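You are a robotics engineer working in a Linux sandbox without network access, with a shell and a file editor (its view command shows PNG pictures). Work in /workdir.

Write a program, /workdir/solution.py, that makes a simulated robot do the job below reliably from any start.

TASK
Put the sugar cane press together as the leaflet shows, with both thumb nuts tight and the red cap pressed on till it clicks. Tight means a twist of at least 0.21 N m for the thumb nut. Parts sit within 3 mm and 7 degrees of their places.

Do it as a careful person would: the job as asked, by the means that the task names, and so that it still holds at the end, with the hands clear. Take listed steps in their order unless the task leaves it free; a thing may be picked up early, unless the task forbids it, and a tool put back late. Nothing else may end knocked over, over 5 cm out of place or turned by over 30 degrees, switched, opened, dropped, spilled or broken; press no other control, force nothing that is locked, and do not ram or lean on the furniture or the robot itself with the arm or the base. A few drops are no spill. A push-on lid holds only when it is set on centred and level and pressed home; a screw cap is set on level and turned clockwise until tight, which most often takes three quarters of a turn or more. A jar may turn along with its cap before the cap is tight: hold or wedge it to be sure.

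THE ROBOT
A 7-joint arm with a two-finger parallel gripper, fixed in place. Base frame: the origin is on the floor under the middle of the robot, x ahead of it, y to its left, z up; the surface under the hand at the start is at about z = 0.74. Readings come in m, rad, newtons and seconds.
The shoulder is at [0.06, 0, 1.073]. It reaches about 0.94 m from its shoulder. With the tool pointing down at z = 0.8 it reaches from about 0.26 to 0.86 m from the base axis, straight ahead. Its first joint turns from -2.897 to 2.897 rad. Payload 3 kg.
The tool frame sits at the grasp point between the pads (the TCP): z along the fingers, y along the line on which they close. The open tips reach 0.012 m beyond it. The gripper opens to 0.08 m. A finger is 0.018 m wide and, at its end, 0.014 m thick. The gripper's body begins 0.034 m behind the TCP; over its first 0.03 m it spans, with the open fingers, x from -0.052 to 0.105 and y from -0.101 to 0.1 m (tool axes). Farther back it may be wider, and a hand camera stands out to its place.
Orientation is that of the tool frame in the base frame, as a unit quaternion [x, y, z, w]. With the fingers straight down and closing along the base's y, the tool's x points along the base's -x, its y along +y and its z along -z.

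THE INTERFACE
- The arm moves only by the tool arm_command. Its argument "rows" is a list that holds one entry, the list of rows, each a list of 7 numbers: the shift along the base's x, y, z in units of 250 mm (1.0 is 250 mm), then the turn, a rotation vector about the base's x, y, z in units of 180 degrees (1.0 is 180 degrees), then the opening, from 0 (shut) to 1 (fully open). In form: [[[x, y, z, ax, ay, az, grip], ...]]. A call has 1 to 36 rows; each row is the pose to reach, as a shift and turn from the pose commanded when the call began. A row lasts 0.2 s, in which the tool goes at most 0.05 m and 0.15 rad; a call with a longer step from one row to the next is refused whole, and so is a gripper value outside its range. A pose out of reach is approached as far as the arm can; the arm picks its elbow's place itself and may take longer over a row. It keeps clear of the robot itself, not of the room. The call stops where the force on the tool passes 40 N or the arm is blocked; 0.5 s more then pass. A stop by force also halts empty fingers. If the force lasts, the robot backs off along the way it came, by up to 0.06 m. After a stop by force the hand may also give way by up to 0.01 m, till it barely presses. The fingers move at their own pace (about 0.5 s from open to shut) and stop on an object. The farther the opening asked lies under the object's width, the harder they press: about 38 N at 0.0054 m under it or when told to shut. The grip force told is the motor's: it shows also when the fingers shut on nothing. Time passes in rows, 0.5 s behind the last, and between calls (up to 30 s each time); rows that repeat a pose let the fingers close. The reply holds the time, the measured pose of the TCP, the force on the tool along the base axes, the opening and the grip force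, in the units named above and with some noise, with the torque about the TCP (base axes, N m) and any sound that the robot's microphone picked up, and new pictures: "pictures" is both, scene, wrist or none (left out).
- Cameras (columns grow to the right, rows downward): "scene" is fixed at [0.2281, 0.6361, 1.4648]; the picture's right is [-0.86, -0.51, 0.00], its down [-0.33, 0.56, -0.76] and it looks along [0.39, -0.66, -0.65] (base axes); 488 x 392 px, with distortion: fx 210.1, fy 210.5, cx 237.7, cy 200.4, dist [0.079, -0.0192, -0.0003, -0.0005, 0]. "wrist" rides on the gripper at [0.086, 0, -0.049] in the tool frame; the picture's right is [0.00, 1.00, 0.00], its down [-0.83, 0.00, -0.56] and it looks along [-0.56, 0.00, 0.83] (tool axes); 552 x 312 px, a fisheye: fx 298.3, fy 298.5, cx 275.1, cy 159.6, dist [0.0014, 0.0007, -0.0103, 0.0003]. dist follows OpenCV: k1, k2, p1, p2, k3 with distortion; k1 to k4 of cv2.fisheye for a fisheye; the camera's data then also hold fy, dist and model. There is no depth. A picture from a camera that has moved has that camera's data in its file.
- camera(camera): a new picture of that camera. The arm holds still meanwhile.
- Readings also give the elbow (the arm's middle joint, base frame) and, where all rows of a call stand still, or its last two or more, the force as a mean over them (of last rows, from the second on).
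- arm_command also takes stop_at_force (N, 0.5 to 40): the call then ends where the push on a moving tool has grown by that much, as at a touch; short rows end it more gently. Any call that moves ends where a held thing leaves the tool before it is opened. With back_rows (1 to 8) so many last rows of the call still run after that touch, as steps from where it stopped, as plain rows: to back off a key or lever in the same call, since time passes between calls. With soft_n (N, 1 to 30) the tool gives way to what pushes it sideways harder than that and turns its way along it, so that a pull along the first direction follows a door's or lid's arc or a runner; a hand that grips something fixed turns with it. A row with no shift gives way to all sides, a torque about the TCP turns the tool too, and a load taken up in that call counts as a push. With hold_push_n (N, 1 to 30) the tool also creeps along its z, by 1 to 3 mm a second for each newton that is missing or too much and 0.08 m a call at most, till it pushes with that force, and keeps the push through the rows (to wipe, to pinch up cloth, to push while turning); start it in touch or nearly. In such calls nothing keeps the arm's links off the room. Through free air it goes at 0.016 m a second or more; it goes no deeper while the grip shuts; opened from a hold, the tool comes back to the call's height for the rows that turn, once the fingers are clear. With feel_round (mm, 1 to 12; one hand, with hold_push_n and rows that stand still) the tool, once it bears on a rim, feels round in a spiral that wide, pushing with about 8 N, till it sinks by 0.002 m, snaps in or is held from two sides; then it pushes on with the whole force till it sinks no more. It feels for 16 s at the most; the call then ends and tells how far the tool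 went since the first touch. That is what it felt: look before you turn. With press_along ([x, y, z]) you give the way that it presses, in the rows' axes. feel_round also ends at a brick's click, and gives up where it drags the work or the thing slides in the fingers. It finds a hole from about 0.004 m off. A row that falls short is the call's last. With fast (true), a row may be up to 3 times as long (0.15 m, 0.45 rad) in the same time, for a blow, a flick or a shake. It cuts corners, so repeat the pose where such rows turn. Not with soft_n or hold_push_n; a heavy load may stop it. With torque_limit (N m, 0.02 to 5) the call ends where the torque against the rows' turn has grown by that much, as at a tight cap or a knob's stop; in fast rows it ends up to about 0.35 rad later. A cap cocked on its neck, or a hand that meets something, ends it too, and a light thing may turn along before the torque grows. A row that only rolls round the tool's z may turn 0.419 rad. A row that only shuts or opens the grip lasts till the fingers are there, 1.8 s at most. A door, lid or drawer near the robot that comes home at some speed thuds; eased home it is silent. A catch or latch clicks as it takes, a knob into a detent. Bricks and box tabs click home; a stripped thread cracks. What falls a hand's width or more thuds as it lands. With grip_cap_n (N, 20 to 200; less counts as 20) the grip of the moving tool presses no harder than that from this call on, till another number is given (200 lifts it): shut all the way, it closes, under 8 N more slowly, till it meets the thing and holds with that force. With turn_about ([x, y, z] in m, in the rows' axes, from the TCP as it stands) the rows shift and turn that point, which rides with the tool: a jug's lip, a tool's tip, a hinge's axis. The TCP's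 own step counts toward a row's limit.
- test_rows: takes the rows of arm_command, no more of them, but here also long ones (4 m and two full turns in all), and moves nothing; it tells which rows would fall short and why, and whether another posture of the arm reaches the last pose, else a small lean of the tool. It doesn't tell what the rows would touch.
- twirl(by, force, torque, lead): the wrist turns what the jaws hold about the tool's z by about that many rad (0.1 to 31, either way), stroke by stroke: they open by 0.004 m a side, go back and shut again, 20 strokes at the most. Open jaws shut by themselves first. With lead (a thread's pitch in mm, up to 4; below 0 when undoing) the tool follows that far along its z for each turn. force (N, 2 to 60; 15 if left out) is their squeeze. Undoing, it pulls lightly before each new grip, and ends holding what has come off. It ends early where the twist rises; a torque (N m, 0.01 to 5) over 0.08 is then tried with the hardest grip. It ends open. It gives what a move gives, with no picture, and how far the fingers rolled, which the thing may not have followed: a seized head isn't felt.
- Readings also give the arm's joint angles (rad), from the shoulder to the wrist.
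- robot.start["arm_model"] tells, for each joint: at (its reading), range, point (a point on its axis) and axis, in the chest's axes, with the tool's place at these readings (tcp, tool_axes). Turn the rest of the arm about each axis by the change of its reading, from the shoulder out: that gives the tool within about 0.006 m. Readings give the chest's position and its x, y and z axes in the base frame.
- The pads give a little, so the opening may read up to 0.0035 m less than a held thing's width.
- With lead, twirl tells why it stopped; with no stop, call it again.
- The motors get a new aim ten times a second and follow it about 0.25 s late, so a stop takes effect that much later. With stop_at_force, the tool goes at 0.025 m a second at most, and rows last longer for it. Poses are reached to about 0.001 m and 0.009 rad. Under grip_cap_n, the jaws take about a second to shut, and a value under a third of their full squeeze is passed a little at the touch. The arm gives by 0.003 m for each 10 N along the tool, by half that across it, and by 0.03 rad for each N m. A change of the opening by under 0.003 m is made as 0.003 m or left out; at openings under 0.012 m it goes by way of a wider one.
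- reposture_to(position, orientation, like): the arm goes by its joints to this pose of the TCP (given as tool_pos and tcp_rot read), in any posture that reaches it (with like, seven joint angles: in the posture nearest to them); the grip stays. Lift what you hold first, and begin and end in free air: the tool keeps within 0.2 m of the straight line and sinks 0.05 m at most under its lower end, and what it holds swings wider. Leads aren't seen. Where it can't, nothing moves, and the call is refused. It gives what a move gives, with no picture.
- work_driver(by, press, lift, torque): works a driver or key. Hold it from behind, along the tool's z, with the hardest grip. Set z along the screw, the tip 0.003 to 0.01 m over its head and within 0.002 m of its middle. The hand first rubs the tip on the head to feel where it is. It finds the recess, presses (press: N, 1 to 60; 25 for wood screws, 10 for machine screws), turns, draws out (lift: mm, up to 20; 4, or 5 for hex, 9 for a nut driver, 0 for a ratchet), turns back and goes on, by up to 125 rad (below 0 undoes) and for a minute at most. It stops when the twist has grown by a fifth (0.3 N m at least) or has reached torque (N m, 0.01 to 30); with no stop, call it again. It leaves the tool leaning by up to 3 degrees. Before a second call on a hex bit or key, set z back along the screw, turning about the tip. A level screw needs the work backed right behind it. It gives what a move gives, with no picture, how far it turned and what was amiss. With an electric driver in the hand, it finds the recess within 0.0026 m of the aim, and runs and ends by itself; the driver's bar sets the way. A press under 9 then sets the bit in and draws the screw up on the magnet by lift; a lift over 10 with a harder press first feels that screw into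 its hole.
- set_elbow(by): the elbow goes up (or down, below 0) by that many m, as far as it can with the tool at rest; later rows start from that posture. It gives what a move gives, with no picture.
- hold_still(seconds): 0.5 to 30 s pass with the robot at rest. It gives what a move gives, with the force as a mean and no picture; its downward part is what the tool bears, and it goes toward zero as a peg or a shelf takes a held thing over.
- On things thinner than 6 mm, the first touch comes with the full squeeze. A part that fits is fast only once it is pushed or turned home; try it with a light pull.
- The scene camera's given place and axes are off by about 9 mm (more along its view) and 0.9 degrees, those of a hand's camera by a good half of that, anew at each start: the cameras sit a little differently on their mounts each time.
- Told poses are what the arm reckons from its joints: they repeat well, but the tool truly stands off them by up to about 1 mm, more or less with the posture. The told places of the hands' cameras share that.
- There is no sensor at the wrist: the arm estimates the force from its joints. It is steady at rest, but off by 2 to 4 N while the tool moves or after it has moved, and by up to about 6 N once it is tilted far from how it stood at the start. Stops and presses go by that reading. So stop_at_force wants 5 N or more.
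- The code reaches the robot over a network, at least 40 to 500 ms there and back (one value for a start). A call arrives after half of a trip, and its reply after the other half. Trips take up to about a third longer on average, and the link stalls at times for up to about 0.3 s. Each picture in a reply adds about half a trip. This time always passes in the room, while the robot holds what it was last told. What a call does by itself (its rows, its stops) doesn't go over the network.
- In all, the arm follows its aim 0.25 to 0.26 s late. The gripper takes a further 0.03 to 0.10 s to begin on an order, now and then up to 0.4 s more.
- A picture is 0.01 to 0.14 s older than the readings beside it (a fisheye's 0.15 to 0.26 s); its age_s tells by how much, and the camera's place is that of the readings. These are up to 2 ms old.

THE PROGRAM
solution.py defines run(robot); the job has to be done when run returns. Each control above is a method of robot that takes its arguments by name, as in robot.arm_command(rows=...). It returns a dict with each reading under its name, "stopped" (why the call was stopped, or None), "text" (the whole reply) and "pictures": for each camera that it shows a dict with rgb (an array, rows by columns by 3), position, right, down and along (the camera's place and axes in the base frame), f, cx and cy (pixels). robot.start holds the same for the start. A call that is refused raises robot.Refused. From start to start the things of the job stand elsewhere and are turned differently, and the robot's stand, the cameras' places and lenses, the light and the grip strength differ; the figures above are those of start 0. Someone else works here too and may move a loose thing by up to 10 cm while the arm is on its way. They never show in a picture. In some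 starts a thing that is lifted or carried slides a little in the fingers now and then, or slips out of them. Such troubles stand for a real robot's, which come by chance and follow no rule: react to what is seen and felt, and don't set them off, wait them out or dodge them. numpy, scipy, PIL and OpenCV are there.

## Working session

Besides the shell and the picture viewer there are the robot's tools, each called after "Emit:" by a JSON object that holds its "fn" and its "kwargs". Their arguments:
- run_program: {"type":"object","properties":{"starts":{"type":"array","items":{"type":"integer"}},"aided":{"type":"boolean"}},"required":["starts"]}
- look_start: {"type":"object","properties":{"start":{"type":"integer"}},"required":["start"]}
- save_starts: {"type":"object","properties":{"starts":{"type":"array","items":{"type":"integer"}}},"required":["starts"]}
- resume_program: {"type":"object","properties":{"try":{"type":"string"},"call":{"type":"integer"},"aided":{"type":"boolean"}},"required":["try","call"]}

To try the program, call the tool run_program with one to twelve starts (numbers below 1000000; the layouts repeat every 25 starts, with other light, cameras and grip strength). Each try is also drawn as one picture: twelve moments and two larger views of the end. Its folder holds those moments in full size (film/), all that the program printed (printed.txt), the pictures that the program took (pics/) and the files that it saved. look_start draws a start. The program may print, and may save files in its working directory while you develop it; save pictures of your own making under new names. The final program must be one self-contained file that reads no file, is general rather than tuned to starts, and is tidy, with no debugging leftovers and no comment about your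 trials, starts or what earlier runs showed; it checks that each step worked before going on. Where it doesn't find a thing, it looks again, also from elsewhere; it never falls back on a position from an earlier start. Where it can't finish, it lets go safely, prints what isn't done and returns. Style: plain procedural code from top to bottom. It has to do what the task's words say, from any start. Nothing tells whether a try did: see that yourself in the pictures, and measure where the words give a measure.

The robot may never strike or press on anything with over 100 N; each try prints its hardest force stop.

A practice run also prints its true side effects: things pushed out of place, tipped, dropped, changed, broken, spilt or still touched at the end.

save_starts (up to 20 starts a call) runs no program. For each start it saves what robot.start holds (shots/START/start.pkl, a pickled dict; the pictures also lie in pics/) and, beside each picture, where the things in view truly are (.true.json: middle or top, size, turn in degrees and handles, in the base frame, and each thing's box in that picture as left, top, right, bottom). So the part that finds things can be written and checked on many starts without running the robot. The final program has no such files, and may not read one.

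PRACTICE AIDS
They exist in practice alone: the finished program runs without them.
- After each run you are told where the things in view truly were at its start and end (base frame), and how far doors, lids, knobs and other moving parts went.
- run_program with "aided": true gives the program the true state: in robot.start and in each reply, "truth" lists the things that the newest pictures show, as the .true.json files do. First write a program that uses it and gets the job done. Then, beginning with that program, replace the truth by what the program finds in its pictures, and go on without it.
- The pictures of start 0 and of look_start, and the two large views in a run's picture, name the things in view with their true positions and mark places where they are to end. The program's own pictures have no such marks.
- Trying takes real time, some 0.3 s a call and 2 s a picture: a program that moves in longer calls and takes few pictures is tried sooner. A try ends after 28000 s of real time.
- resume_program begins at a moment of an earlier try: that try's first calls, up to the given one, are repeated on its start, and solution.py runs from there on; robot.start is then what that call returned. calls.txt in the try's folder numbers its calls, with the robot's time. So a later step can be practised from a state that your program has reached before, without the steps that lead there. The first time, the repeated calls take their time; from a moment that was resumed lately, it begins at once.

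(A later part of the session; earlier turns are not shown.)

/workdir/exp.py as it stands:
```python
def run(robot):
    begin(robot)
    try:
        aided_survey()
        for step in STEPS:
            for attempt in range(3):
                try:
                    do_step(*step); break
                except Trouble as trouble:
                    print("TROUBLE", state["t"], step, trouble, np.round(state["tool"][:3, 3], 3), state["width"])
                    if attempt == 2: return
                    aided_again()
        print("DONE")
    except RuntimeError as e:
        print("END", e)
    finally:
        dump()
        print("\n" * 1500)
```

View /workdir/pics/m.png

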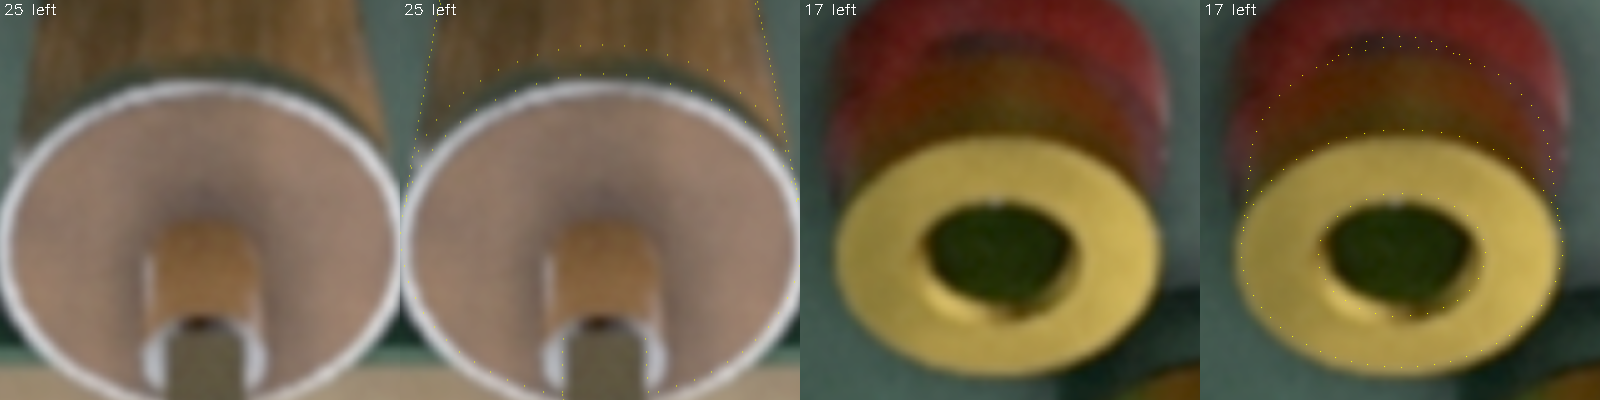

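```bash
cd /workdir && ls && wc -l src/*.py dbg.py exp.py
```

```text
build.sh
cal.pkl
crop.py
d2.py
data.py
dbg.py
dev.sh
dims.py
emb.py
exp.py
exp2.py
exp3.py
exp4.py
geo.py
he0.npy
he0b.npy
he3.npy
hv.py
lib0.py
lv.py
m1.py
m2.py
m3.py
mont.py
off.py
pics
prof.py
runs
shots
solution.py
src
start0
t1.py
t2.py
t3.out
t3.py
tab.py
   66 src/a_head.py
  124 src/b_shapes.py
  177 src/c_views.py
  135 src/d_find.py
  238 src/e_motion.py
  210 src/f_handle.py
   34 src/g_survey.py
   92 src/h_build.py
   83 dbg.py
   18 exp.py
 1177 total
```

```bash
cd /workdir && cat src/a_head.py src/b_shapes.py src/c_views.py
```

```text
"""Assembles the sugar cane press as its leaflet shows.

The hand camera is calibrated on the press base, the bench is surveyed, and each part is
then looked at closely, picked up, measured in the hand and set in its place by touch.
Lengths are in metres unless a table says millimetres; a pose is a 4 x 4 matrix.
"""
from itertools import product

import cv2
import numpy as np
from scipy.optimize import least_squares
from scipy.spatial.transform import Rotation

MM = 0.001
DEG = np.pi / 180
TABLE = 0.74
UP = np.array([0.0, 0.0, 1.0])

state = {}


# ---------------------------------------------------------------- poses

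def pose_of(x=0.0, y=0.0, z=0.0, yaw=0.0):
    c, s = np.cos(yaw), np.sin(yaw)
    return np.array([[c, -s, 0, x], [s, c, 0, y], [0, 0, 1, z], [0, 0, 0, 1.0]])


def turned(vector):
    pose = np.eye(4)
    pose[:3, :3] = Rotation.from_rotvec(vector).as_matrix()
    return pose


def shifted(pose, by):
    return pose_of(*by) @ pose


def inverse(pose):
    return np.linalg.inv(pose)


def carry(pose, points):
    return np.asarray(points) @ pose[:3, :3].T + pose[:3, 3]


def yaw_of(pose):
    return np.arctan2(pose[1, 0], pose[0, 0])


def azimuth(point):
    return np.arctan2(point[1], point[0])


def wrap(angle, period=2 * np.pi):
    return (angle + period / 2) % period - period / 2


def gap(a, b):
    """Level distance between two poses."""
    return np.linalg.norm(a[:2, 3] - b[:2, 3])


def turn_between(a, b):
    return Rotation.from_matrix(b[:3, :3] @ a[:3, :3].T).as_rotvec()


# ---------------------------------------------------------------- shapes (millimetres)
# A solid is (x, y, half x, half y, bottom, top); a half y of 0 makes it round.
# An edge is an array of points with their directions. Each part stands on its origin.

def ring(radius, z, x=0.0):
    a = np.linspace(0, 2 * np.pi, int(np.clip(radius * 4, 20, 60)), endpoint=False)
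    return np.c_[x + radius * np.cos(a), radius * np.sin(a), z + 0 * a, -np.sin(a), np.cos(a), 0 * a]


def line(a, b, step=3.0):
    a, b = np.array(a, float), np.array(b, float)
    length = np.linalg.norm(b - a)
    count = max(2, int(length / step))
    along = (np.arange(count)[:, None] + 1) / (count + 1)
    return np.c_[a + (b - a) * along, np.tile((b - a) / length, (count, 1))]


def frame(half_x, half_y, z, step=3.0):
    corners = [(half_x, half_y, z), (-half_x, half_y, z), (-half_x, -half_y, z), (half_x, -half_y, z)]
    return np.vstack([line(corners[i - 1], corners[i], step) for i in range(4)])


def posts(half_x, half_y, bottom, top, step=2.0):
    return np.vstack([line((i * half_x, j * half_y, bottom), (i * half_x, j * half_y, top), step)
                      for i in (-1, 1) for j in (-1, 1)])


def teeth(z):
    flanks = [line((20.5, side * 2.7, z), (27.3, side * 1.5, z), 1.3) for side in (-1, 1)]
    flanks = np.vstack(flanks + [line((27.5, -1.2, z), (27.5, 1.2, z))])
    turns = [pose_of(yaw=30 * k * DEG) for k in range(12)]
    return np.vstack([np.c_[carry(t, flanks[:, :3]), carry(t, flanks[:, 3:])] for t in turns])


def shape(solids, edges=(), outlined=()):
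    """Outlined lists the round solids whose sides give edges to fit."""
    solids = np.array(solids, float) * MM
    edges = np.vstack([np.zeros((0, 6)), *edges]) * [MM, MM, MM, 1, 1, 1]
    return {"solids": solids, "edges": edges, "outlined": solids[list(outlined)],
            "height": solids[:, 5].max()}


def roller_shape(square_top, top):
    solids = [(0, 0, 5.5, 0, 0, 16), (0, 0, 22, 0, 16, 76), (0, 0, 5.5, 0, 76, 93),
              (0, 0, 4, 4, 93, square_top), (0, 0, 3.6, 0, square_top, top)]
    edges = [ring(22, z) for z in (16, 22, 70, 76)]
    edges += [ring(5.5, 0), posts(4, 4, 94, square_top - 1), frame(4, 4, square_top, 1.2)]
    return shape(solids, edges, (0, 1, 4) if top > square_top else (0, 1))


SOCKET_X, STUD_X = 24, 80
RIM = 26
SHAPES = {
    "base": shape(
        [(0, 0, 104.4, 59.4, 0, 14), (0, 57.2, 104.4, 2.2, 0, RIM), (0, -57.2, 104.4, 2.2, 0, RIM), (0, -74, 16, 14, 0, RIM)]
        + [solid for side in (-1, 1) for solid in (
            (side * 102.2, 0, 2.2, 59.4, 0, RIM), (side * SOCKET_X, 0, 16, 0, 0, RIM),
            (side * STUD_X, 0, 11, 0, 0, 30), (side * STUD_X, 0, 4, 0, 0, 134))],
        [edge[(np.abs(edge[:, 0]) > 19) | (edge[:, 1] > 0)]
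         for edge in (frame(104.4, 59.4, RIM, 4), frame(100.1, 55.1, RIM, 4))]
        + [ring(radius, z, side * x) for side in (-1, 1)
           for radius, z, x in ((16.1, RIM, SOCKET_X), (9.3, RIM, SOCKET_X), (11.1, 30, STUD_X))]),
    "bush": shape([(0, 0, 9, 0, 0, 9), (0, 0, 14, 0, 9, 21)],
                  [ring(14.05, 21), ring(14, 9), ring(7.3, 21), ring(9, 0)], [1]),
    "short roller": roller_shape(116, 116),
    "drive roller": roller_shape(130, 142),
    "sleeve": shape([(0, 0, 11, 0, 0, 72)], [ring(11.05, 72), ring(11, 0.5), ring(5.5, 72)], [0]),
    "plate": shape([(0, 0, 97, 20, 0, 12)],
                   [frame(97, 20, 12), frame(97, 20, 0)]
                   + [ring(radius, 12, side * x) for side in (-1, 1)
                      for radius, x in ((6.4, SOCKET_X), (4.8, STUD_X))]),
    "nut": shape([(0, 0, 9, 0, 0, 5), (0, 0, 14.3, 0, 5, 15)], [ring(14, 15), ring(4.1, 15), ring(14.6, 5.2)], [1]),
    "gear": shape([(0, 0, 20, 0, 0, 12), (0, 0, 12, 0, 12, 24)],
                  [teeth(12), ring(12, 24), frame(4.4, 4.4, 24, 0.8)], [1]),
    "crank": shape([(0, 0, 12, 0, 0, 14), (45, 0, 45, 8, 0, 7), (85, 0, 9, 0, 7, 62)],
                   [ring(12, 14), frame(4.4, 4.4, 14, 0.8)]
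                   + [line((13, y, z), (78, y, z)) for y in (-8, 8) for z in (0, 7)], [0]),
    "cap": shape([(0, 0, 11, 0, 0, 16)], [ring(11, 0), ring(10.4, 16.4)], [0]),
    "holder": shape([(0, 0, 75, 40, 0, 26)],
                    [frame(75, 40, 26), frame(75, 40, 0)] + [ring(6, 26, x) for x in (-40, 40)]),
    "leaflet": shape([(0, 6.5 * k, 214, 90 - 6.5 * k, 19 * k, 19 * k + 19) for k in range(14)]),
}
LEAFLET_RIM = shape([(0, 0, 1, 1, 0, 1)], [line((-212, -89, 3), (212, -89, 3), 6)]
                    + [line((x, -89, 3), (x, 86, 264), 6) for x in (-212, 212)])
FINGER = shape([(0, 7, 9.5, 7, -8, 12), (0, 13, 11, 13, -42, -8)])


def blocked(solids, points, eye, shrink):
    """Which of the points the solids hide from the eye, all in the solids' frame."""
    way = eye - points + 1e-12
    hidden = np.zeros(len(points), bool)
    for x, y, half_x, half_y, bottom, top in solids:
        offset = points - (x, y, (bottom + top) / 2)
        half = np.array([half_x, half_y or half_x, (top - bottom) / 2]) - shrink
        a, b = (-half - offset) / way, (half - offset) / way
        enter, leave = np.minimum(a, b).max(1), np.maximum(a, b).min(1)
        if not half_y:
            square = (way[:, :2] ** 2).sum(1)
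            middle = -(way[:, :2] * offset[:, :2]).sum(1) / square
            spread = middle ** 2 - ((offset[:, :2] ** 2).sum(1) - half[0] ** 2) / square
            root = np.sqrt(np.maximum(spread, 0))
            enter, leave = np.maximum(enter, middle - root), np.minimum(leave, middle + root)
        hidden |= (leave > np.maximum(enter, 0)) & (enter < 1) & (half[2] > 0)
    return hidden


def edges_seen(form, pose, eye, others):
    """The shape's edges, in its own frame, that the eye sees past it and the other things."""
    local = carry(inverse(pose), eye)
    edges = [form["edges"]]
    for x, y, radius, _, bottom, top in form["outlined"]:
        to_eye = local[:2] - (x, y)
        spread = np.arccos(min(1.0, radius / np.linalg.norm(to_eye)))
        for angle in azimuth(to_eye) + np.array([-spread, spread]):
            foot = (x + radius * np.cos(angle), y + radius * np.sin(angle))
            edges.append(line((*foot, bottom), (*foot, top), 2 * MM))
    edges = np.vstack(edges)
    edges = edges[~blocked(form["solids"], edges[:, :3], local, 0.35 * MM)]
    for other, where in others:
        back = inverse(where)
        edges = edges[~blocked(other["solids"], carry(back @ pose, edges[:, :3]), carry(back, eye), -0.7 * MM)]
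    return edges


# ---------------------------------------------------------------- pictures

def view_from(picture, tool, width):
    camera = np.eye(4)
    camera[:3] = np.array([picture[key] for key in ("right", "down", "along", "position")]).T
    camera[:3, :3] = Rotation.from_matrix(camera[:3, :3]).as_matrix()
    fingers = [(FINGER, tool @ pose_of(yaw=turn) @ pose_of(y=width / 2)) for turn in (0, np.pi)]
    return {"told": camera, "tool": tool, "fingers": fingers, "lens": np.array(picture["dist"]),
            "focal": np.array([picture["f"], picture["fy"]]), "centre": np.array([picture["cx"], picture["cy"]]),
            "rgb": cv2.GaussianBlur(picture["rgb"].astype(np.float32), (0, 0), 0.7)}


def camera_of(view, mount=None):
    mount = state["mount"] if mount is None else mount
    return view["told"] @ pose_of(*mount[:3]) @ turned(mount[3:])


def project(view, points, mount=None):
    local = carry(inverse(camera_of(view, mount)), points)
    radius = np.hypot(local[..., 0], local[..., 1]) + 1e-12
    angle = np.minimum(np.arctan2(radius, local[..., 2]), 1.3)
    bent = angle * np.polyval([*view["lens"][3::-1], 1], angle ** 2)
    return local[..., :2] * (bent / radius)[..., None] * view["focal"] + view["centre"]


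def unproject(view, pixel, z):
    """The point at height z that shows at the pixel."""
    flat = (np.asarray(pixel) - view["centre"]) / view["focal"]
    bent = angle = np.linalg.norm(flat) + 1e-12
    for _ in range(5):
        angle = bent / np.polyval([*view["lens"][3::-1], 1], angle ** 2)
    camera = camera_of(view)
    ray = camera[:3, :3] @ np.r_[flat / bent * np.sin(angle), np.cos(angle)]
    return camera[:3, 3] + ray * (z - camera[2, 3]) / min(ray[2], -1e-3)


def within(view, pixels, margin=3):
    size = np.array(view["rgb"].shape[1::-1])
    return ((pixels > margin) & (pixels < size - 1 - margin)).all(-1)


def sample(image, pixels, method=cv2.INTER_LINEAR):
    return cv2.remap(image, pixels.astype(np.float32), None, method, borderMode=cv2.BORDER_REPLICATE)


def match_edges(view, form, pose, reach, others=()):
    """Finds the picture's edge near each seen edge point, up to reach pixels across it."""
    edges = edges_seen(form, pose, camera_of(view)[:3, 3], [*view["fingers"], *others])
    pixels = project(view, carry(pose, edges[:, :3]))
    along = project(view, carry(pose, edges[:, :3] + 1e-4 * edges[:, 3:])) - pixels
    along /= np.linalg.norm(along, axis=1)[:, None] + 1e-12
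    inside = within(view, pixels)
    points, pixels, along = edges[inside, :3], pixels[inside], along[inside]
    across = along[:, ::-1] * (1, -1)
    if not len(points):
        return points, pixels, across, np.zeros(0)
    steps = np.arange(-reach - 1, reach + 1.01, 0.5)
    path = pixels[:, None] + steps[:, None] * across[:, None]
    profile = sum(sample(view["rgb"], path + k * along[:, None], cv2.INTER_CUBIC) for k in (-1, 0, 1)) / 3
    slope = np.linalg.norm(profile[:, 2:] - profile[:, :-2], axis=2)
    left, middle, right, steps = slope[:, :-2], slope[:, 1:-1], slope[:, 2:], steps[2:-2]
    peaks = np.sqrt(middle) * (middle >= left) * (middle >= right) * np.exp(-0.5 * (steps / reach) ** 2)
    best = np.arange(len(points)), peaks.argmax(1)
    left, middle, right = left[best], middle[best], right[best]
    offset = steps[best[1]] + 0.25 * (left - right) / np.minimum(left - 2 * middle + right, -1e-6)
    weight = np.clip((middle - 3) / 9, 0, 1) * (peaks[best] > 0)
    return points, pixels + np.clip(offset, -reach, reach)[:, None] * across, across, weight


def misses(view, match, pose, mount=None):
    points, pixels, across, _ = match
    return ((project(view, carry(pose, points), mount) - pixels) * across).sum(1)


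def fit(form, pose, views, slack, reaches=(4, 2.5, 1.5, 1.5), others=(), pivot=np.eye(4)):
    """Refines a pose on the pictures' edges; returns it with the share of edges that agree.

    Slack tells how far the pose may be off along and about the axes of the pivot, which is
    given in the shape's frame; 0 holds an axis fixed.
    """
    slack = np.array(slack, float)
    free = np.flatnonzero(slack)

    def moved(values):
        step = np.zeros(6)
        step[free] = values * slack[free]
        return pose @ pivot @ pose_of(*step[:3]) @ turned(step[3:]) @ inverse(pivot)

    def errors(values):
        now = moved(values)
        return np.concatenate([misses(v, m, now) * np.sqrt(m[3]) for v, m in zip(views, matches)] + [values * 0.5])

    values = np.zeros(len(free))
    for reach in reaches:
        matches = [match_edges(view, form, moved(values), reach, others) for view in views]
        values = least_squares(errors, values, loss="cauchy", f_scale=0.3 * reach, max_nfev=8).x
    pose = moved(values)
    agree = np.concatenate([m[3] * (np.abs(misses(v, m, pose)) < 0.8) for v, m in zip(views, matches)])
    return pose, agree.sum() / (len(agree) + 10)


ON_TABLE = (10 * MM, 10 * MM, 0, 0, 0, 0.2)


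# ---------------------------------------------------------------- the base and the camera's mount

def red_rings(view):
    """Pixels of the red patches that are about as large as the base's red socket."""
    red, green, blue = np.moveaxis(view["rgb"] + 4, -1, 0)
    mask = ((red / green > 1.5) & (red / green > 1.3 * green / blue)).astype(np.uint8)
    outlines, _ = cv2.findContours(mask, cv2.RETR_EXTERNAL, cv2.CHAIN_APPROX_NONE)
    found = []
    for outline in outlines:
        moments = cv2.moments(cv2.convexHull(outline))
        if moments["m00"] > 30:
            pixel = np.array([moments["m10"], moments["m01"]]) / moments["m00"]
            distance = np.linalg.norm(unproject(view, pixel, TABLE + RIM * MM) - view["told"][:3, 3])
            width = np.sqrt(moments["m00"] * 4 / np.pi) * distance / view["focal"][0]
            if 24 * MM < width < 42 * MM and within(view, pixel, 18 * MM * view["focal"][0] / distance):
                found.append(pixel)
    return found


def spot_base(view):
    """The base's rough pose from one picture: a red socket in a green tray. Returns score, pose, pixel."""
    red, green, blue = np.moveaxis(view["rgb"] + 4, -1, 0)
    painted = ((green > 1.05 * red) & (green > 1.03 * blue)).astype(np.float32)
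    inner, outer = [frame(105 + d, 60 + d, RIM - 5, 8)[:, :3] * MM for d in (-10, 14)]
    best = (0.0, None, None)
    for pixel in red_rings(view):
        socket = unproject(view, pixel, TABLE + (RIM - 2) * MM)
        for yaw in np.arange(0, 360, 3) * DEG:
            pose = pose_of(socket[0], socket[1], TABLE, yaw) @ pose_of(-SOCKET_X * MM)
            inside, outside = [project(view, carry(pose, points)) for points in (inner, outer)]
            score = ((sample(painted, inside[None])[0] * within(view, inside)).mean()
                     - sample(painted, outside[None]).mean())
            if score > best[0]:
                best = (score, pose, pixel)
    return best


def calibrate(views):
    """Finds how the hand camera sits on its mount, and the base's pose; None without enough sightings."""
    state["mount"] = np.zeros(6)
    sightings = [(view, *spot_base(view)) for view in views]
    sightings = [s for s in sightings if s[1] > 0.55]
    if len(sightings) < 4:
        return None
    newest = sightings[-1][2]
    sightings = [s for s in sightings if gap(s[2], newest) < 0.05]
    views = [s[0] for s in sightings]
    usual = np.array([8 * MM] * 3 + [0.012] * 3)

    def socket_errors(x):
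        socket = (x[6], x[7], TABLE + (RIM - 2) * MM)
        return np.concatenate([project(s[0], socket, x[:6]) - s[3] for s in sightings] + [x[:6] / usual])

    start = np.r_[np.zeros(6), carry(newest, (SOCKET_X * MM, 0, 0))[:2]]
    x = least_squares(socket_errors, start, x_scale=0.01, loss="soft_l1").x
    state["mount"] = x[:6]
    yaw = yaw_of(newest) + np.median([wrap(yaw_of(s[2]) - yaw_of(newest)) for s in sightings])
    base = pose_of(x[6], x[7], TABLE, yaw) @ pose_of(-SOCKET_X * MM)
    base, _ = fit(SHAPES["base"], base, views, ON_TABLE, (5, 3, 2))

    def edge_errors(x):
        pose = pose_of(x[6], x[7], TABLE, x[8])
        return np.concatenate([misses(v, m, pose, x[:6]) * np.sqrt(m[3]) for v, m in zip(views, matches)]
                              + [x[:6] / usual])

    x = np.r_[state["mount"], base[:2, 3], yaw_of(base)]
    for reach in (3, 3, 3, 2, 2, 2, 1.5, 1.5):
        matches = [match_edges(view, SHAPES["base"], base, reach) for view in views]
        x = least_squares(edge_errors, x, x_scale=0.01, loss="cauchy", f_scale=0.3 * reach, max_nfev=10).x
        state["mount"], base = x[:6], pose_of(x[6], x[7], TABLE, x[8])
    return base
```

```bash
cd /workdir && cat src/d_find.py src/e_motion.py
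```

```text
# ---------------------------------------------------------------- finding things by colour
# Colours are logarithms relative to the bench's wood: red over green, green over blue, brightness.

COLOURS = {
    "wood": ((-0.09, 0.09), (-0.13, 0.15), (-9, 9)),
    "green": ((-0.9, -0.38), (-0.27, 0.05), (-9, 0.3)),
    "red": ((0.45, 9), (-9, 0.1), (-9, 9)),
    "brass": ((-0.17, 0.12), (0.22, 9), (-9, 9)),
    "brown": ((0.1, 0.5), (-0.02, 9), (-9, 9)),
    "grey": ((-0.38, -0.08), (-9, -0.15), (-1.0, 9)),
    "black": ((-0.36, 0.2), (-9, 0.15), (-9, -0.7)),
    "steel": ((-0.38, -0.08), (-9, -0.15), (-9, 9)),
}
CELL = 2 * MM


def disc(inner, outer, x=0.0):
    grid = np.mgrid[-outer:outer + 0.1, -outer:outer + 0.1].reshape(2, -1).T
    radius = np.linalg.norm(grid, axis=1)
    return grid[(radius >= inner) & (radius <= outer)] + (x, 0)


def patch(half_x, half_y, x=0.0, y=0.0):
    return np.mgrid[-half_x:half_x + 0.1:1.5, -half_y:half_y + 0.1:1.5].reshape(2, -1).T + (x, y)


def border(half_x, half_y, x=0.0):
    return np.vstack([frame(half_x + d, half_y + d, 0, 1.5)[:, :2] for d in (0, 2, 4, 6)]) + (x, 0)


def roller_marks(band):
    return [("brown", 32, disc(0, 18), disc(30, 38)), ("brown", 58, disc(0, 18), disc(30, 38)),
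            (band, 73, disc(19, 23), None, 4)]


def lying_marks(band):
    return [("brown", 24, patch(20, 17, 46), np.vstack([patch(20, 3, 46, y) for y in (-32, 32)])),
            (band, 36, patch(2, 14, 19), None, 3), (band, 36, patch(2, 14, 73), None, 3)]


# Each mark: colour, height, where it shows, where it does not, and a gain for faint marks.
MARKS = {
    "bush": [("brass", 20, disc(8, 13), disc(18, 26))],
    "short roller": roller_marks("steel"),
    "drive roller": roller_marks("red"),
    "lying short roller": lying_marks("steel"),
    "lying drive roller": lying_marks("red"),
    "sleeve": [("grey", 72, disc(7, 10), np.vstack([disc(14, 19), np.repeat(disc(0, 3), 4, axis=0)]))],
    "plate": [("green", 10, patch(94, 17), border(103, 26))],
    "nut": [("black", 12, disc(0, 13), disc(20, 27)), ("wood", 5, disc(20, 27), None, 2)],
    "gear": [("steel", 12, disc(7, 21), disc(32, 40)), ("steel", 12, disc(17, 21), None)],
    "crank": [("green", 8, np.vstack([disc(5, 11), patch(26, 6, 38)]), border(50, 18, 34), 1.3),
              ("brown", 40, disc(0, 7, 85), disc(18, 24, 85), 1.3)],
    "cap": [("red", 11, disc(0, 9), disc(16, 22))],
    "holder": [("wood", 26, np.vstack([disc(10, 30, x) for x in (-40, 40)]), None)]
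              + [("black", 26, disc(0, 3, x), disc(10, 14, x), 1.5) for x in (-40, 40)],
    "leaflet": [("grey", 3, patch(205, 12, 0, -74), patch(205, 8, 0, -102)),
                ("grey", 3, patch(205, 12, 0, -74), np.vstack([patch(12, 8, x, -80) for x in (-234, 234)]))],
}
TURN_STEPS = {"plate": (180, 5), "crank": (360, 5), "holder": (180, 4), "leaflet": (360, 3),
              "lying short roller": (360, 7.5), "lying drive roller": (360, 7.5)}


def learn_wood(views, base):
    around = carry(base, frame(135, 100, 0)[:, :3] * MM)
    colours = [sample(view["rgb"], project(view, around)[None])[0] for view in views]
    state["wood"] = np.median(np.vstack(colours), axis=0)


def colour_maps(view):
    """How much each pixel is of each colour; 'clear' is 0 where the fingers show."""
    if "colours" not in view:
        red, green, blue = np.moveaxis(np.log((view["rgb"] + 4) / (state["wood"] + 4)), -1, 0)
        clear = np.zeros(red.shape, np.float32)
        clear[2:-2, 2:-2] = 1
        corners = np.vstack([frame(13, 16, z, 8)[:, :3] + (0, y, 0) for z, y in ((14, 13), (-20, 15))]) * MM
        for _, finger in view["fingers"]:
            cv2.fillConvexPoly(clear, cv2.convexHull(project(view, carry(finger, corners)).astype(np.int32)), 0)
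        view["colours"] = {"clear": clear}
        for name, limits in COLOURS.items():
            inside = [np.minimum(value - low, high - value) for value, (low, high) in zip((red - green, green - blue, green), limits)]
            view["colours"][name] = (np.clip(0.5 + np.min(inside, axis=0) / 0.08, 0, 1) * clear).astype(np.float32)
    return view["colours"]


def slice_at(area, z, colour):
    """A colour on the level z millimetres over the bench, as a mean over the area's pictures."""
    if (z, colour) not in area["slices"]:
        coarse = cv2.resize(area["grid"], None, fx=0.2, fy=0.2)
        points = np.dstack([coarse, np.full(coarse.shape[:2], TABLE + z * MM)])
        total = seen = 0
        for view in area["views"]:
            pixels = cv2.resize(project(view, points).astype(np.float32), area["grid"].shape[1::-1])
            total = total + sample(colour_maps(view)[colour], pixels)
            seen = seen + sample(colour_maps(view)["clear"], pixels)
        area["slices"][z, colour] = total / np.maximum(seen, 0.5)
    return area["slices"][z, colour]


def area_of(views, centre, half):
    steps = CELL * np.arange(-5 * (half // (5 * CELL)), 5 * (half // (5 * CELL)))
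    return {"views": views, "slices": {}, "grid": np.dstack(np.meshgrid(centre[0] + steps, centre[1] + steps))}


def stencil(inside, outside, yaw):
    groups = [(inside, 1.0)] + ([] if outside is None else [(outside, -1.0)])
    reach = int(max(np.linalg.norm(points, axis=1).max() for points, _ in groups) * MM / CELL) + 2
    kernel = np.zeros((2 * reach + 1, 2 * reach + 1), np.float32)
    for points, sign in groups:
        cells = np.rint(points @ pose_of(yaw=yaw)[:2, :2].T * MM / CELL).astype(int) + reach
        np.add.at(kernel, (cells[:, 1], cells[:, 0]), sign / len(points))
    return kernel


def candidates(area, kind, count, least=0.25):
    """The places in the area that look most like the kind of thing, as (score, pose), best first."""
    span, step = TURN_STEPS.get(kind, (1, 1))
    best = np.full(area["grid"].shape[:2], -1.0, np.float32)
    turn = np.zeros_like(best)
    for yaw in np.arange(0, span, step) * DEG:
        scores = [cv2.filter2D(slice_at(area, z, colour), -1, stencil(inside, outside, yaw),
                               borderType=cv2.BORDER_CONSTANT) * (gain[0] if gain else 1)
                  for colour, z, inside, outside, *gain in MARKS[kind]]
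        score = 0.7 * np.minimum(np.min(scores, axis=0), 1) + 0.3 * np.mean(np.minimum(scores, 1), axis=0)
        turn[score > best] = yaw
        best = np.maximum(best, score)
    best[np.linalg.norm(area["grid"], axis=2) > 1.05] = -1
    found = []
    while len(found) < count and best.max() > least:
        row, column = np.unravel_index(best.argmax(), best.shape)
        found.append((float(best[row, column]), pose_of(*area["grid"][row, column], TABLE, turn[row, column])))
        cv2.circle(best, (int(column), int(row)), int(0.026 / CELL), -1, -1)
    return found


# ---------------------------------------------------------------- the arm's reach and the room it needs

class Trouble(Exception):
    """A step did not work out."""


OPEN = 0.08
REACH = 0.717
# Boxes as least and greatest x, y, z in millimetres: the hand in the tool's axes, the arm at its wrist.
HAND = np.array([(-21, -101, -64, 21, 101, -34), (-29, -101, -104, 29, 101, -64),
                 (-53, -16, -95, -20, 16, -34), (68, -15, -72, 105, 15, -34),
                 (45, -7, -95, 70, 7, -55), (20, -7, -115, 45, 7, -75), (-48, -66, -160, 48, 66, -104)]) * MM
WRIST = np.array([(-50, -82, -58, 135, 82, 55)]) * MM
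FOREARM = np.array([(-300, -120, -56, 55, 120, 90)]) * MM


def hand_at(point, heading, lean=0.0):
    """Fingers down, leaning toward the heading, which is the way the hand camera looks."""
    return pose_of(*point, heading) @ turned((0, np.pi - lean, 0))


def heading_of(tool):
    return np.arctan2(-tool[0, 1], tool[1, 1])


def roll_of(tool):
    """How far the last joint is from the middle of its range."""
    return wrap(heading_of(tool) - azimuth(tool[:3, 3] - state["shoulder"]) - 45 * DEG)


def wrist_of(tool):
    """The wrist's frame: x toward the hand's axis, z back along it."""
    axis = tool[:3, 2]
    flange = tool[:3, 3] - 0.207 * axis
    outward = (flange - state["shoulder"]) * (1, 1, 0)
    outward -= axis * (outward @ axis)
    outward /= np.linalg.norm(outward)
    wrist = np.eye(4)
    wrist[:3] = np.c_[outward, np.cross(outward, axis), -axis, flange - 0.088 * outward]
    return wrist


def spare_reach(tool):
    return REACH - np.linalg.norm(wrist_of(tool)[:3, 3] - state["shoulder"])


def spare_roll(tool):
    """A bent arm adds to the last joint's range by swinging its elbow."""
    lean = np.arccos(np.clip(-tool[2, 2], -1, 1))
    return 160 * DEG + 4 * max(spare_reach(tool), 0) - 0.5 * lean - abs(roll_of(tool))


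def within_reach(tool):
    """The pose, drawn toward the robot as far as its reach asks."""
    while spare_reach(tool) < 0 and tool[2, 3] < 1.5:
        inward = (state["shoulder"] - tool[:3, 3]) * (1, 1, 0)
        tool = shifted(tool, inward / np.linalg.norm(inward) * 2 * MM)
    return tool


def boxes_of(form):
    x, y, half_x, half_y, bottom, top = form["solids"].T
    half_y = np.where(half_y > 0, half_y, half_x)
    return np.c_[x - half_x, y - half_y, bottom, x + half_x, y + half_y, top]


def skin_of(form):
    """Points all over a shape's sides and top."""
    if "skin" not in form:
        points = []
        for x, y, half_x, half_y, bottom, top in form["solids"]:
            step = 6 * MM if half_x < 0.15 else 15 * MM
            rim = frame(half_x, half_y, 0, step)[:, :3] if half_y else ring(half_x, 0)[:, :3]
            levels = np.linspace(top, bottom, int((top - bottom) / step) + 1)
            points += [rim + (x, y, z) for z in levels] + [rim * scale + (x, y, top) for scale in (0.3, 0.65)]
        form["skin"] = np.vstack(points)
    return form["skin"]


def obstacles(but=None):
    return np.vstack([carry(thing["pose"], skin_of(SHAPES[thing["kind"]]))
                      for thing in state["things"] if thing is not but] + [state["clutter"]])


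def box_gaps(boxes, pose, points):
    """The distances from the boxes, taken 3 mm wider, to the points within 50 mm and to the bench."""
    least, most = boxes[:, :3] - (3 * MM, 3 * MM, 0), boxes[:, 3:] + (3 * MM, 3 * MM, 0)
    local = carry(inverse(pose), points)
    local = local[((local > least.min(0) - 0.05) & (local < most.max(0) + 0.05)).all(1), None]
    outside = np.maximum(np.maximum(least - local, local - most), 0)
    return np.r_[np.linalg.norm(outside, axis=2).min(1), lowest(boxes, pose)]


def lowest(boxes, pose):
    """The height of the boxes' lowest corner over the bench."""
    return pose[2, 3] - TABLE + np.minimum(boxes[:, :3] * pose[2, :3], boxes[:, 3:] * pose[2, :3]).sum(1).min()


def finger_boxes(opening):
    boxes = boxes_of(FINGER) + np.array([0, opening / 2, 0] * 2)
    return np.vstack([boxes, boxes[:, [0, 4, 2, 3, 1, 5]] * [1, -1, 1, 1, -1, 1]])


def body_gaps(tool, points):
    """The gaps round the hand's body, the wrist and the forearm."""
    wrist = wrist_of(tool)
    way = wrist[:3, 3] - state["shoulder"]
    forearm = pose_of(*wrist[:3, 3], azimuth(way)) @ turned((0, -np.arcsin(way[2] / np.linalg.norm(way)), 0))
    return np.concatenate([box_gaps(boxes, pose, points)
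                           for boxes, pose in ((HAND, tool), (WRIST, wrist), (FOREARM, forearm))])


def load():
    """The boxes of the fingers and of what they hold, each with its place in the tool's frame."""
    held = state["held"]
    return [(finger_boxes(max(state["grip"], state["width"])), np.eye(4))] + (
        [(boxes_of(SHAPES[held["kind"]]), held["in hand"])] if held else [])


def room_at(tool, points):
    return min(body_gaps(tool, points).min(), *(box_gaps(boxes, tool @ place, points).min() for boxes, place in load()))


def in_the_clear(tool):
    """The pose, raised and drawn in as far as the things round it ask."""
    points, tool = obstacles(state["held"]), within_reach(tool)
    while room_at(tool, points) < 0.015 and tool[2, 3] < 1.25:
        tool = within_reach(shifted(tool, UP * 0.015))
    return tool


# ---------------------------------------------------------------- moving

def note(reply):
    tool = pose_of(*reply["tool_pos"])
    tool[:3, :3] = Rotation.from_quat(reply["tcp_rot"]).as_matrix()
    state.update(tool=tool, width=reply["gripper_width"], force=np.array(reply["contact_force"]),
                 roll=state["mid roll"] - reply["joint angles"][6])
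    return reply


def send(poses, **options):
    now = state["tool"]
    rows = [[*(pose[:3, 3] - now[:3, 3]) / 0.25, *turn_between(now, pose) / np.pi, state["grip"] / OPEN]
            for pose in poses]
    return note(state["robot"].arm_command(rows=[np.array(rows).tolist()], **options))


def between(a, b, step=0.04, turn_step=0.125):
    """Poses on the straight way from a to b."""
    shift, turn = b[:3, 3] - a[:3, 3], turn_between(a, b)
    count = int(max(np.linalg.norm(shift) / step, np.linalg.norm(turn) / turn_step)) + 1
    poses = [turned(turn * k / count) @ a for k in range(1, count + 1)]
    for k, pose in enumerate(poses, 1):
        pose[:3, 3] = a[:3, 3] + shift * k / count
    return poses


def glide(path, step=0.04, **options):
    """Goes through the poses; returns why it was stopped, or None."""
    rows = [row for a, b in zip([state["tool"], *path], path) for row in between(a, b, step)]
    for first in range(0, len(rows), 22):
        reply = send(rows[first:first + 22], **options)
        if reply["stopped"]:
            return reply["stopped"]
    return None


def move(*path, step=0.04, **options):
    """A move through free air."""
    stopped = glide(path, step, **options)
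    if stopped or np.linalg.norm(state["tool"][:3, 3] - path[-1][:3, 3]) > 8 * MM:
        raise Trouble(f"a move fell short ({stopped})")


def rest(**options):
    return send([state["tool"]] * 2, **options)


def settle(goal):
    """Comes down to the pose as closely as the arm can; its joints stick in very small moves."""
    move(goal, goal, step=0.015)
    for _ in range(2):
        if np.linalg.norm(goal[:2, 3] - state["tool"][:2, 3]) < 0.55 * MM:
            break
        aim = shifted(goal, 0.3 * (state["tool"][:3, 3] - goal[:3, 3]))
        move(shifted(aim, UP * 2 * MM), aim, aim)


def set_grip(opening):
    state["grip"] = min(opening, OPEN)
    rest()


def look():
    reply = rest(pictures="wrist")
    return view_from(reply["pictures"]["wrist"], state["tool"], state["width"])


def sweep(a, b):
    """Poses from a to b that go round the robot and turn the hand through the side that it can."""
    def polar(tool):
        way = tool[:3, 3] - state["shoulder"]
        return np.array([np.hypot(*way[:2]), azimuth(way), way[2], roll_of(tool),
                         *turn_between(np.eye(4), inverse(hand_at((0, 0, 0), heading_of(tool))) @ tool)])

    start, end = polar(a), polar(b)
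    if abs(start[3]) > 140 * DEG:
        start[3] += 2 * np.pi * round((state["roll"] - start[3]) / (2 * np.pi))
    if abs(end[3]) > 172 * DEG:
        end[3] = start[3] + wrap(end[3] - start[3]) if abs(start[3]) > 90 * DEG else end[3]
    change = end - start
    count = int(max(np.linalg.norm(change[:3] * (1, start[0] + max(change[0], 0), 1)) / 0.038,
                    np.hypot(change[1] + change[3], np.linalg.norm(change[4:])) / 0.12)) + 1
    poses = []
    for k in range(1, count + 1):
        radius, angle, z, roll, *tilt = start + change * k / count
        point = state["shoulder"] + (radius * np.cos(angle), radius * np.sin(angle), z)
        poses.append(hand_at(point, angle + roll + 45 * DEG) @ turned(tilt))
    return poses


def travel(goal, over=0.16):
    """Goes up, across and down to the goal, at the least height that clears everything."""
    start, points = state["tool"], obstacles(state["held"])

    def raised(tool, height):
        rise = height - min(lowest(boxes, tool @ place) for boxes, place in load())
        return [within_reach(pose) for pose in between(tool, shifted(tool, UP * rise))] if rise > 0 else []

    needed = min(0.017, 0.9 * room_at(start, points), 0.9 * room_at(goal, points))
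    for height in np.arange(over if gap(start, goal) > 0.12 else 0, 0.5, 0.02):
        up, down = [start, *raised(start, height)], [goal, *raised(goal, height)]
        across = [within_reach(pose) for pose in sweep(up[-1], down[-1])]
        if all(room_at(pose, points) >= needed for pose in across):
            break
    move(*up[1:], *across[:-1], *down[::-1])
```

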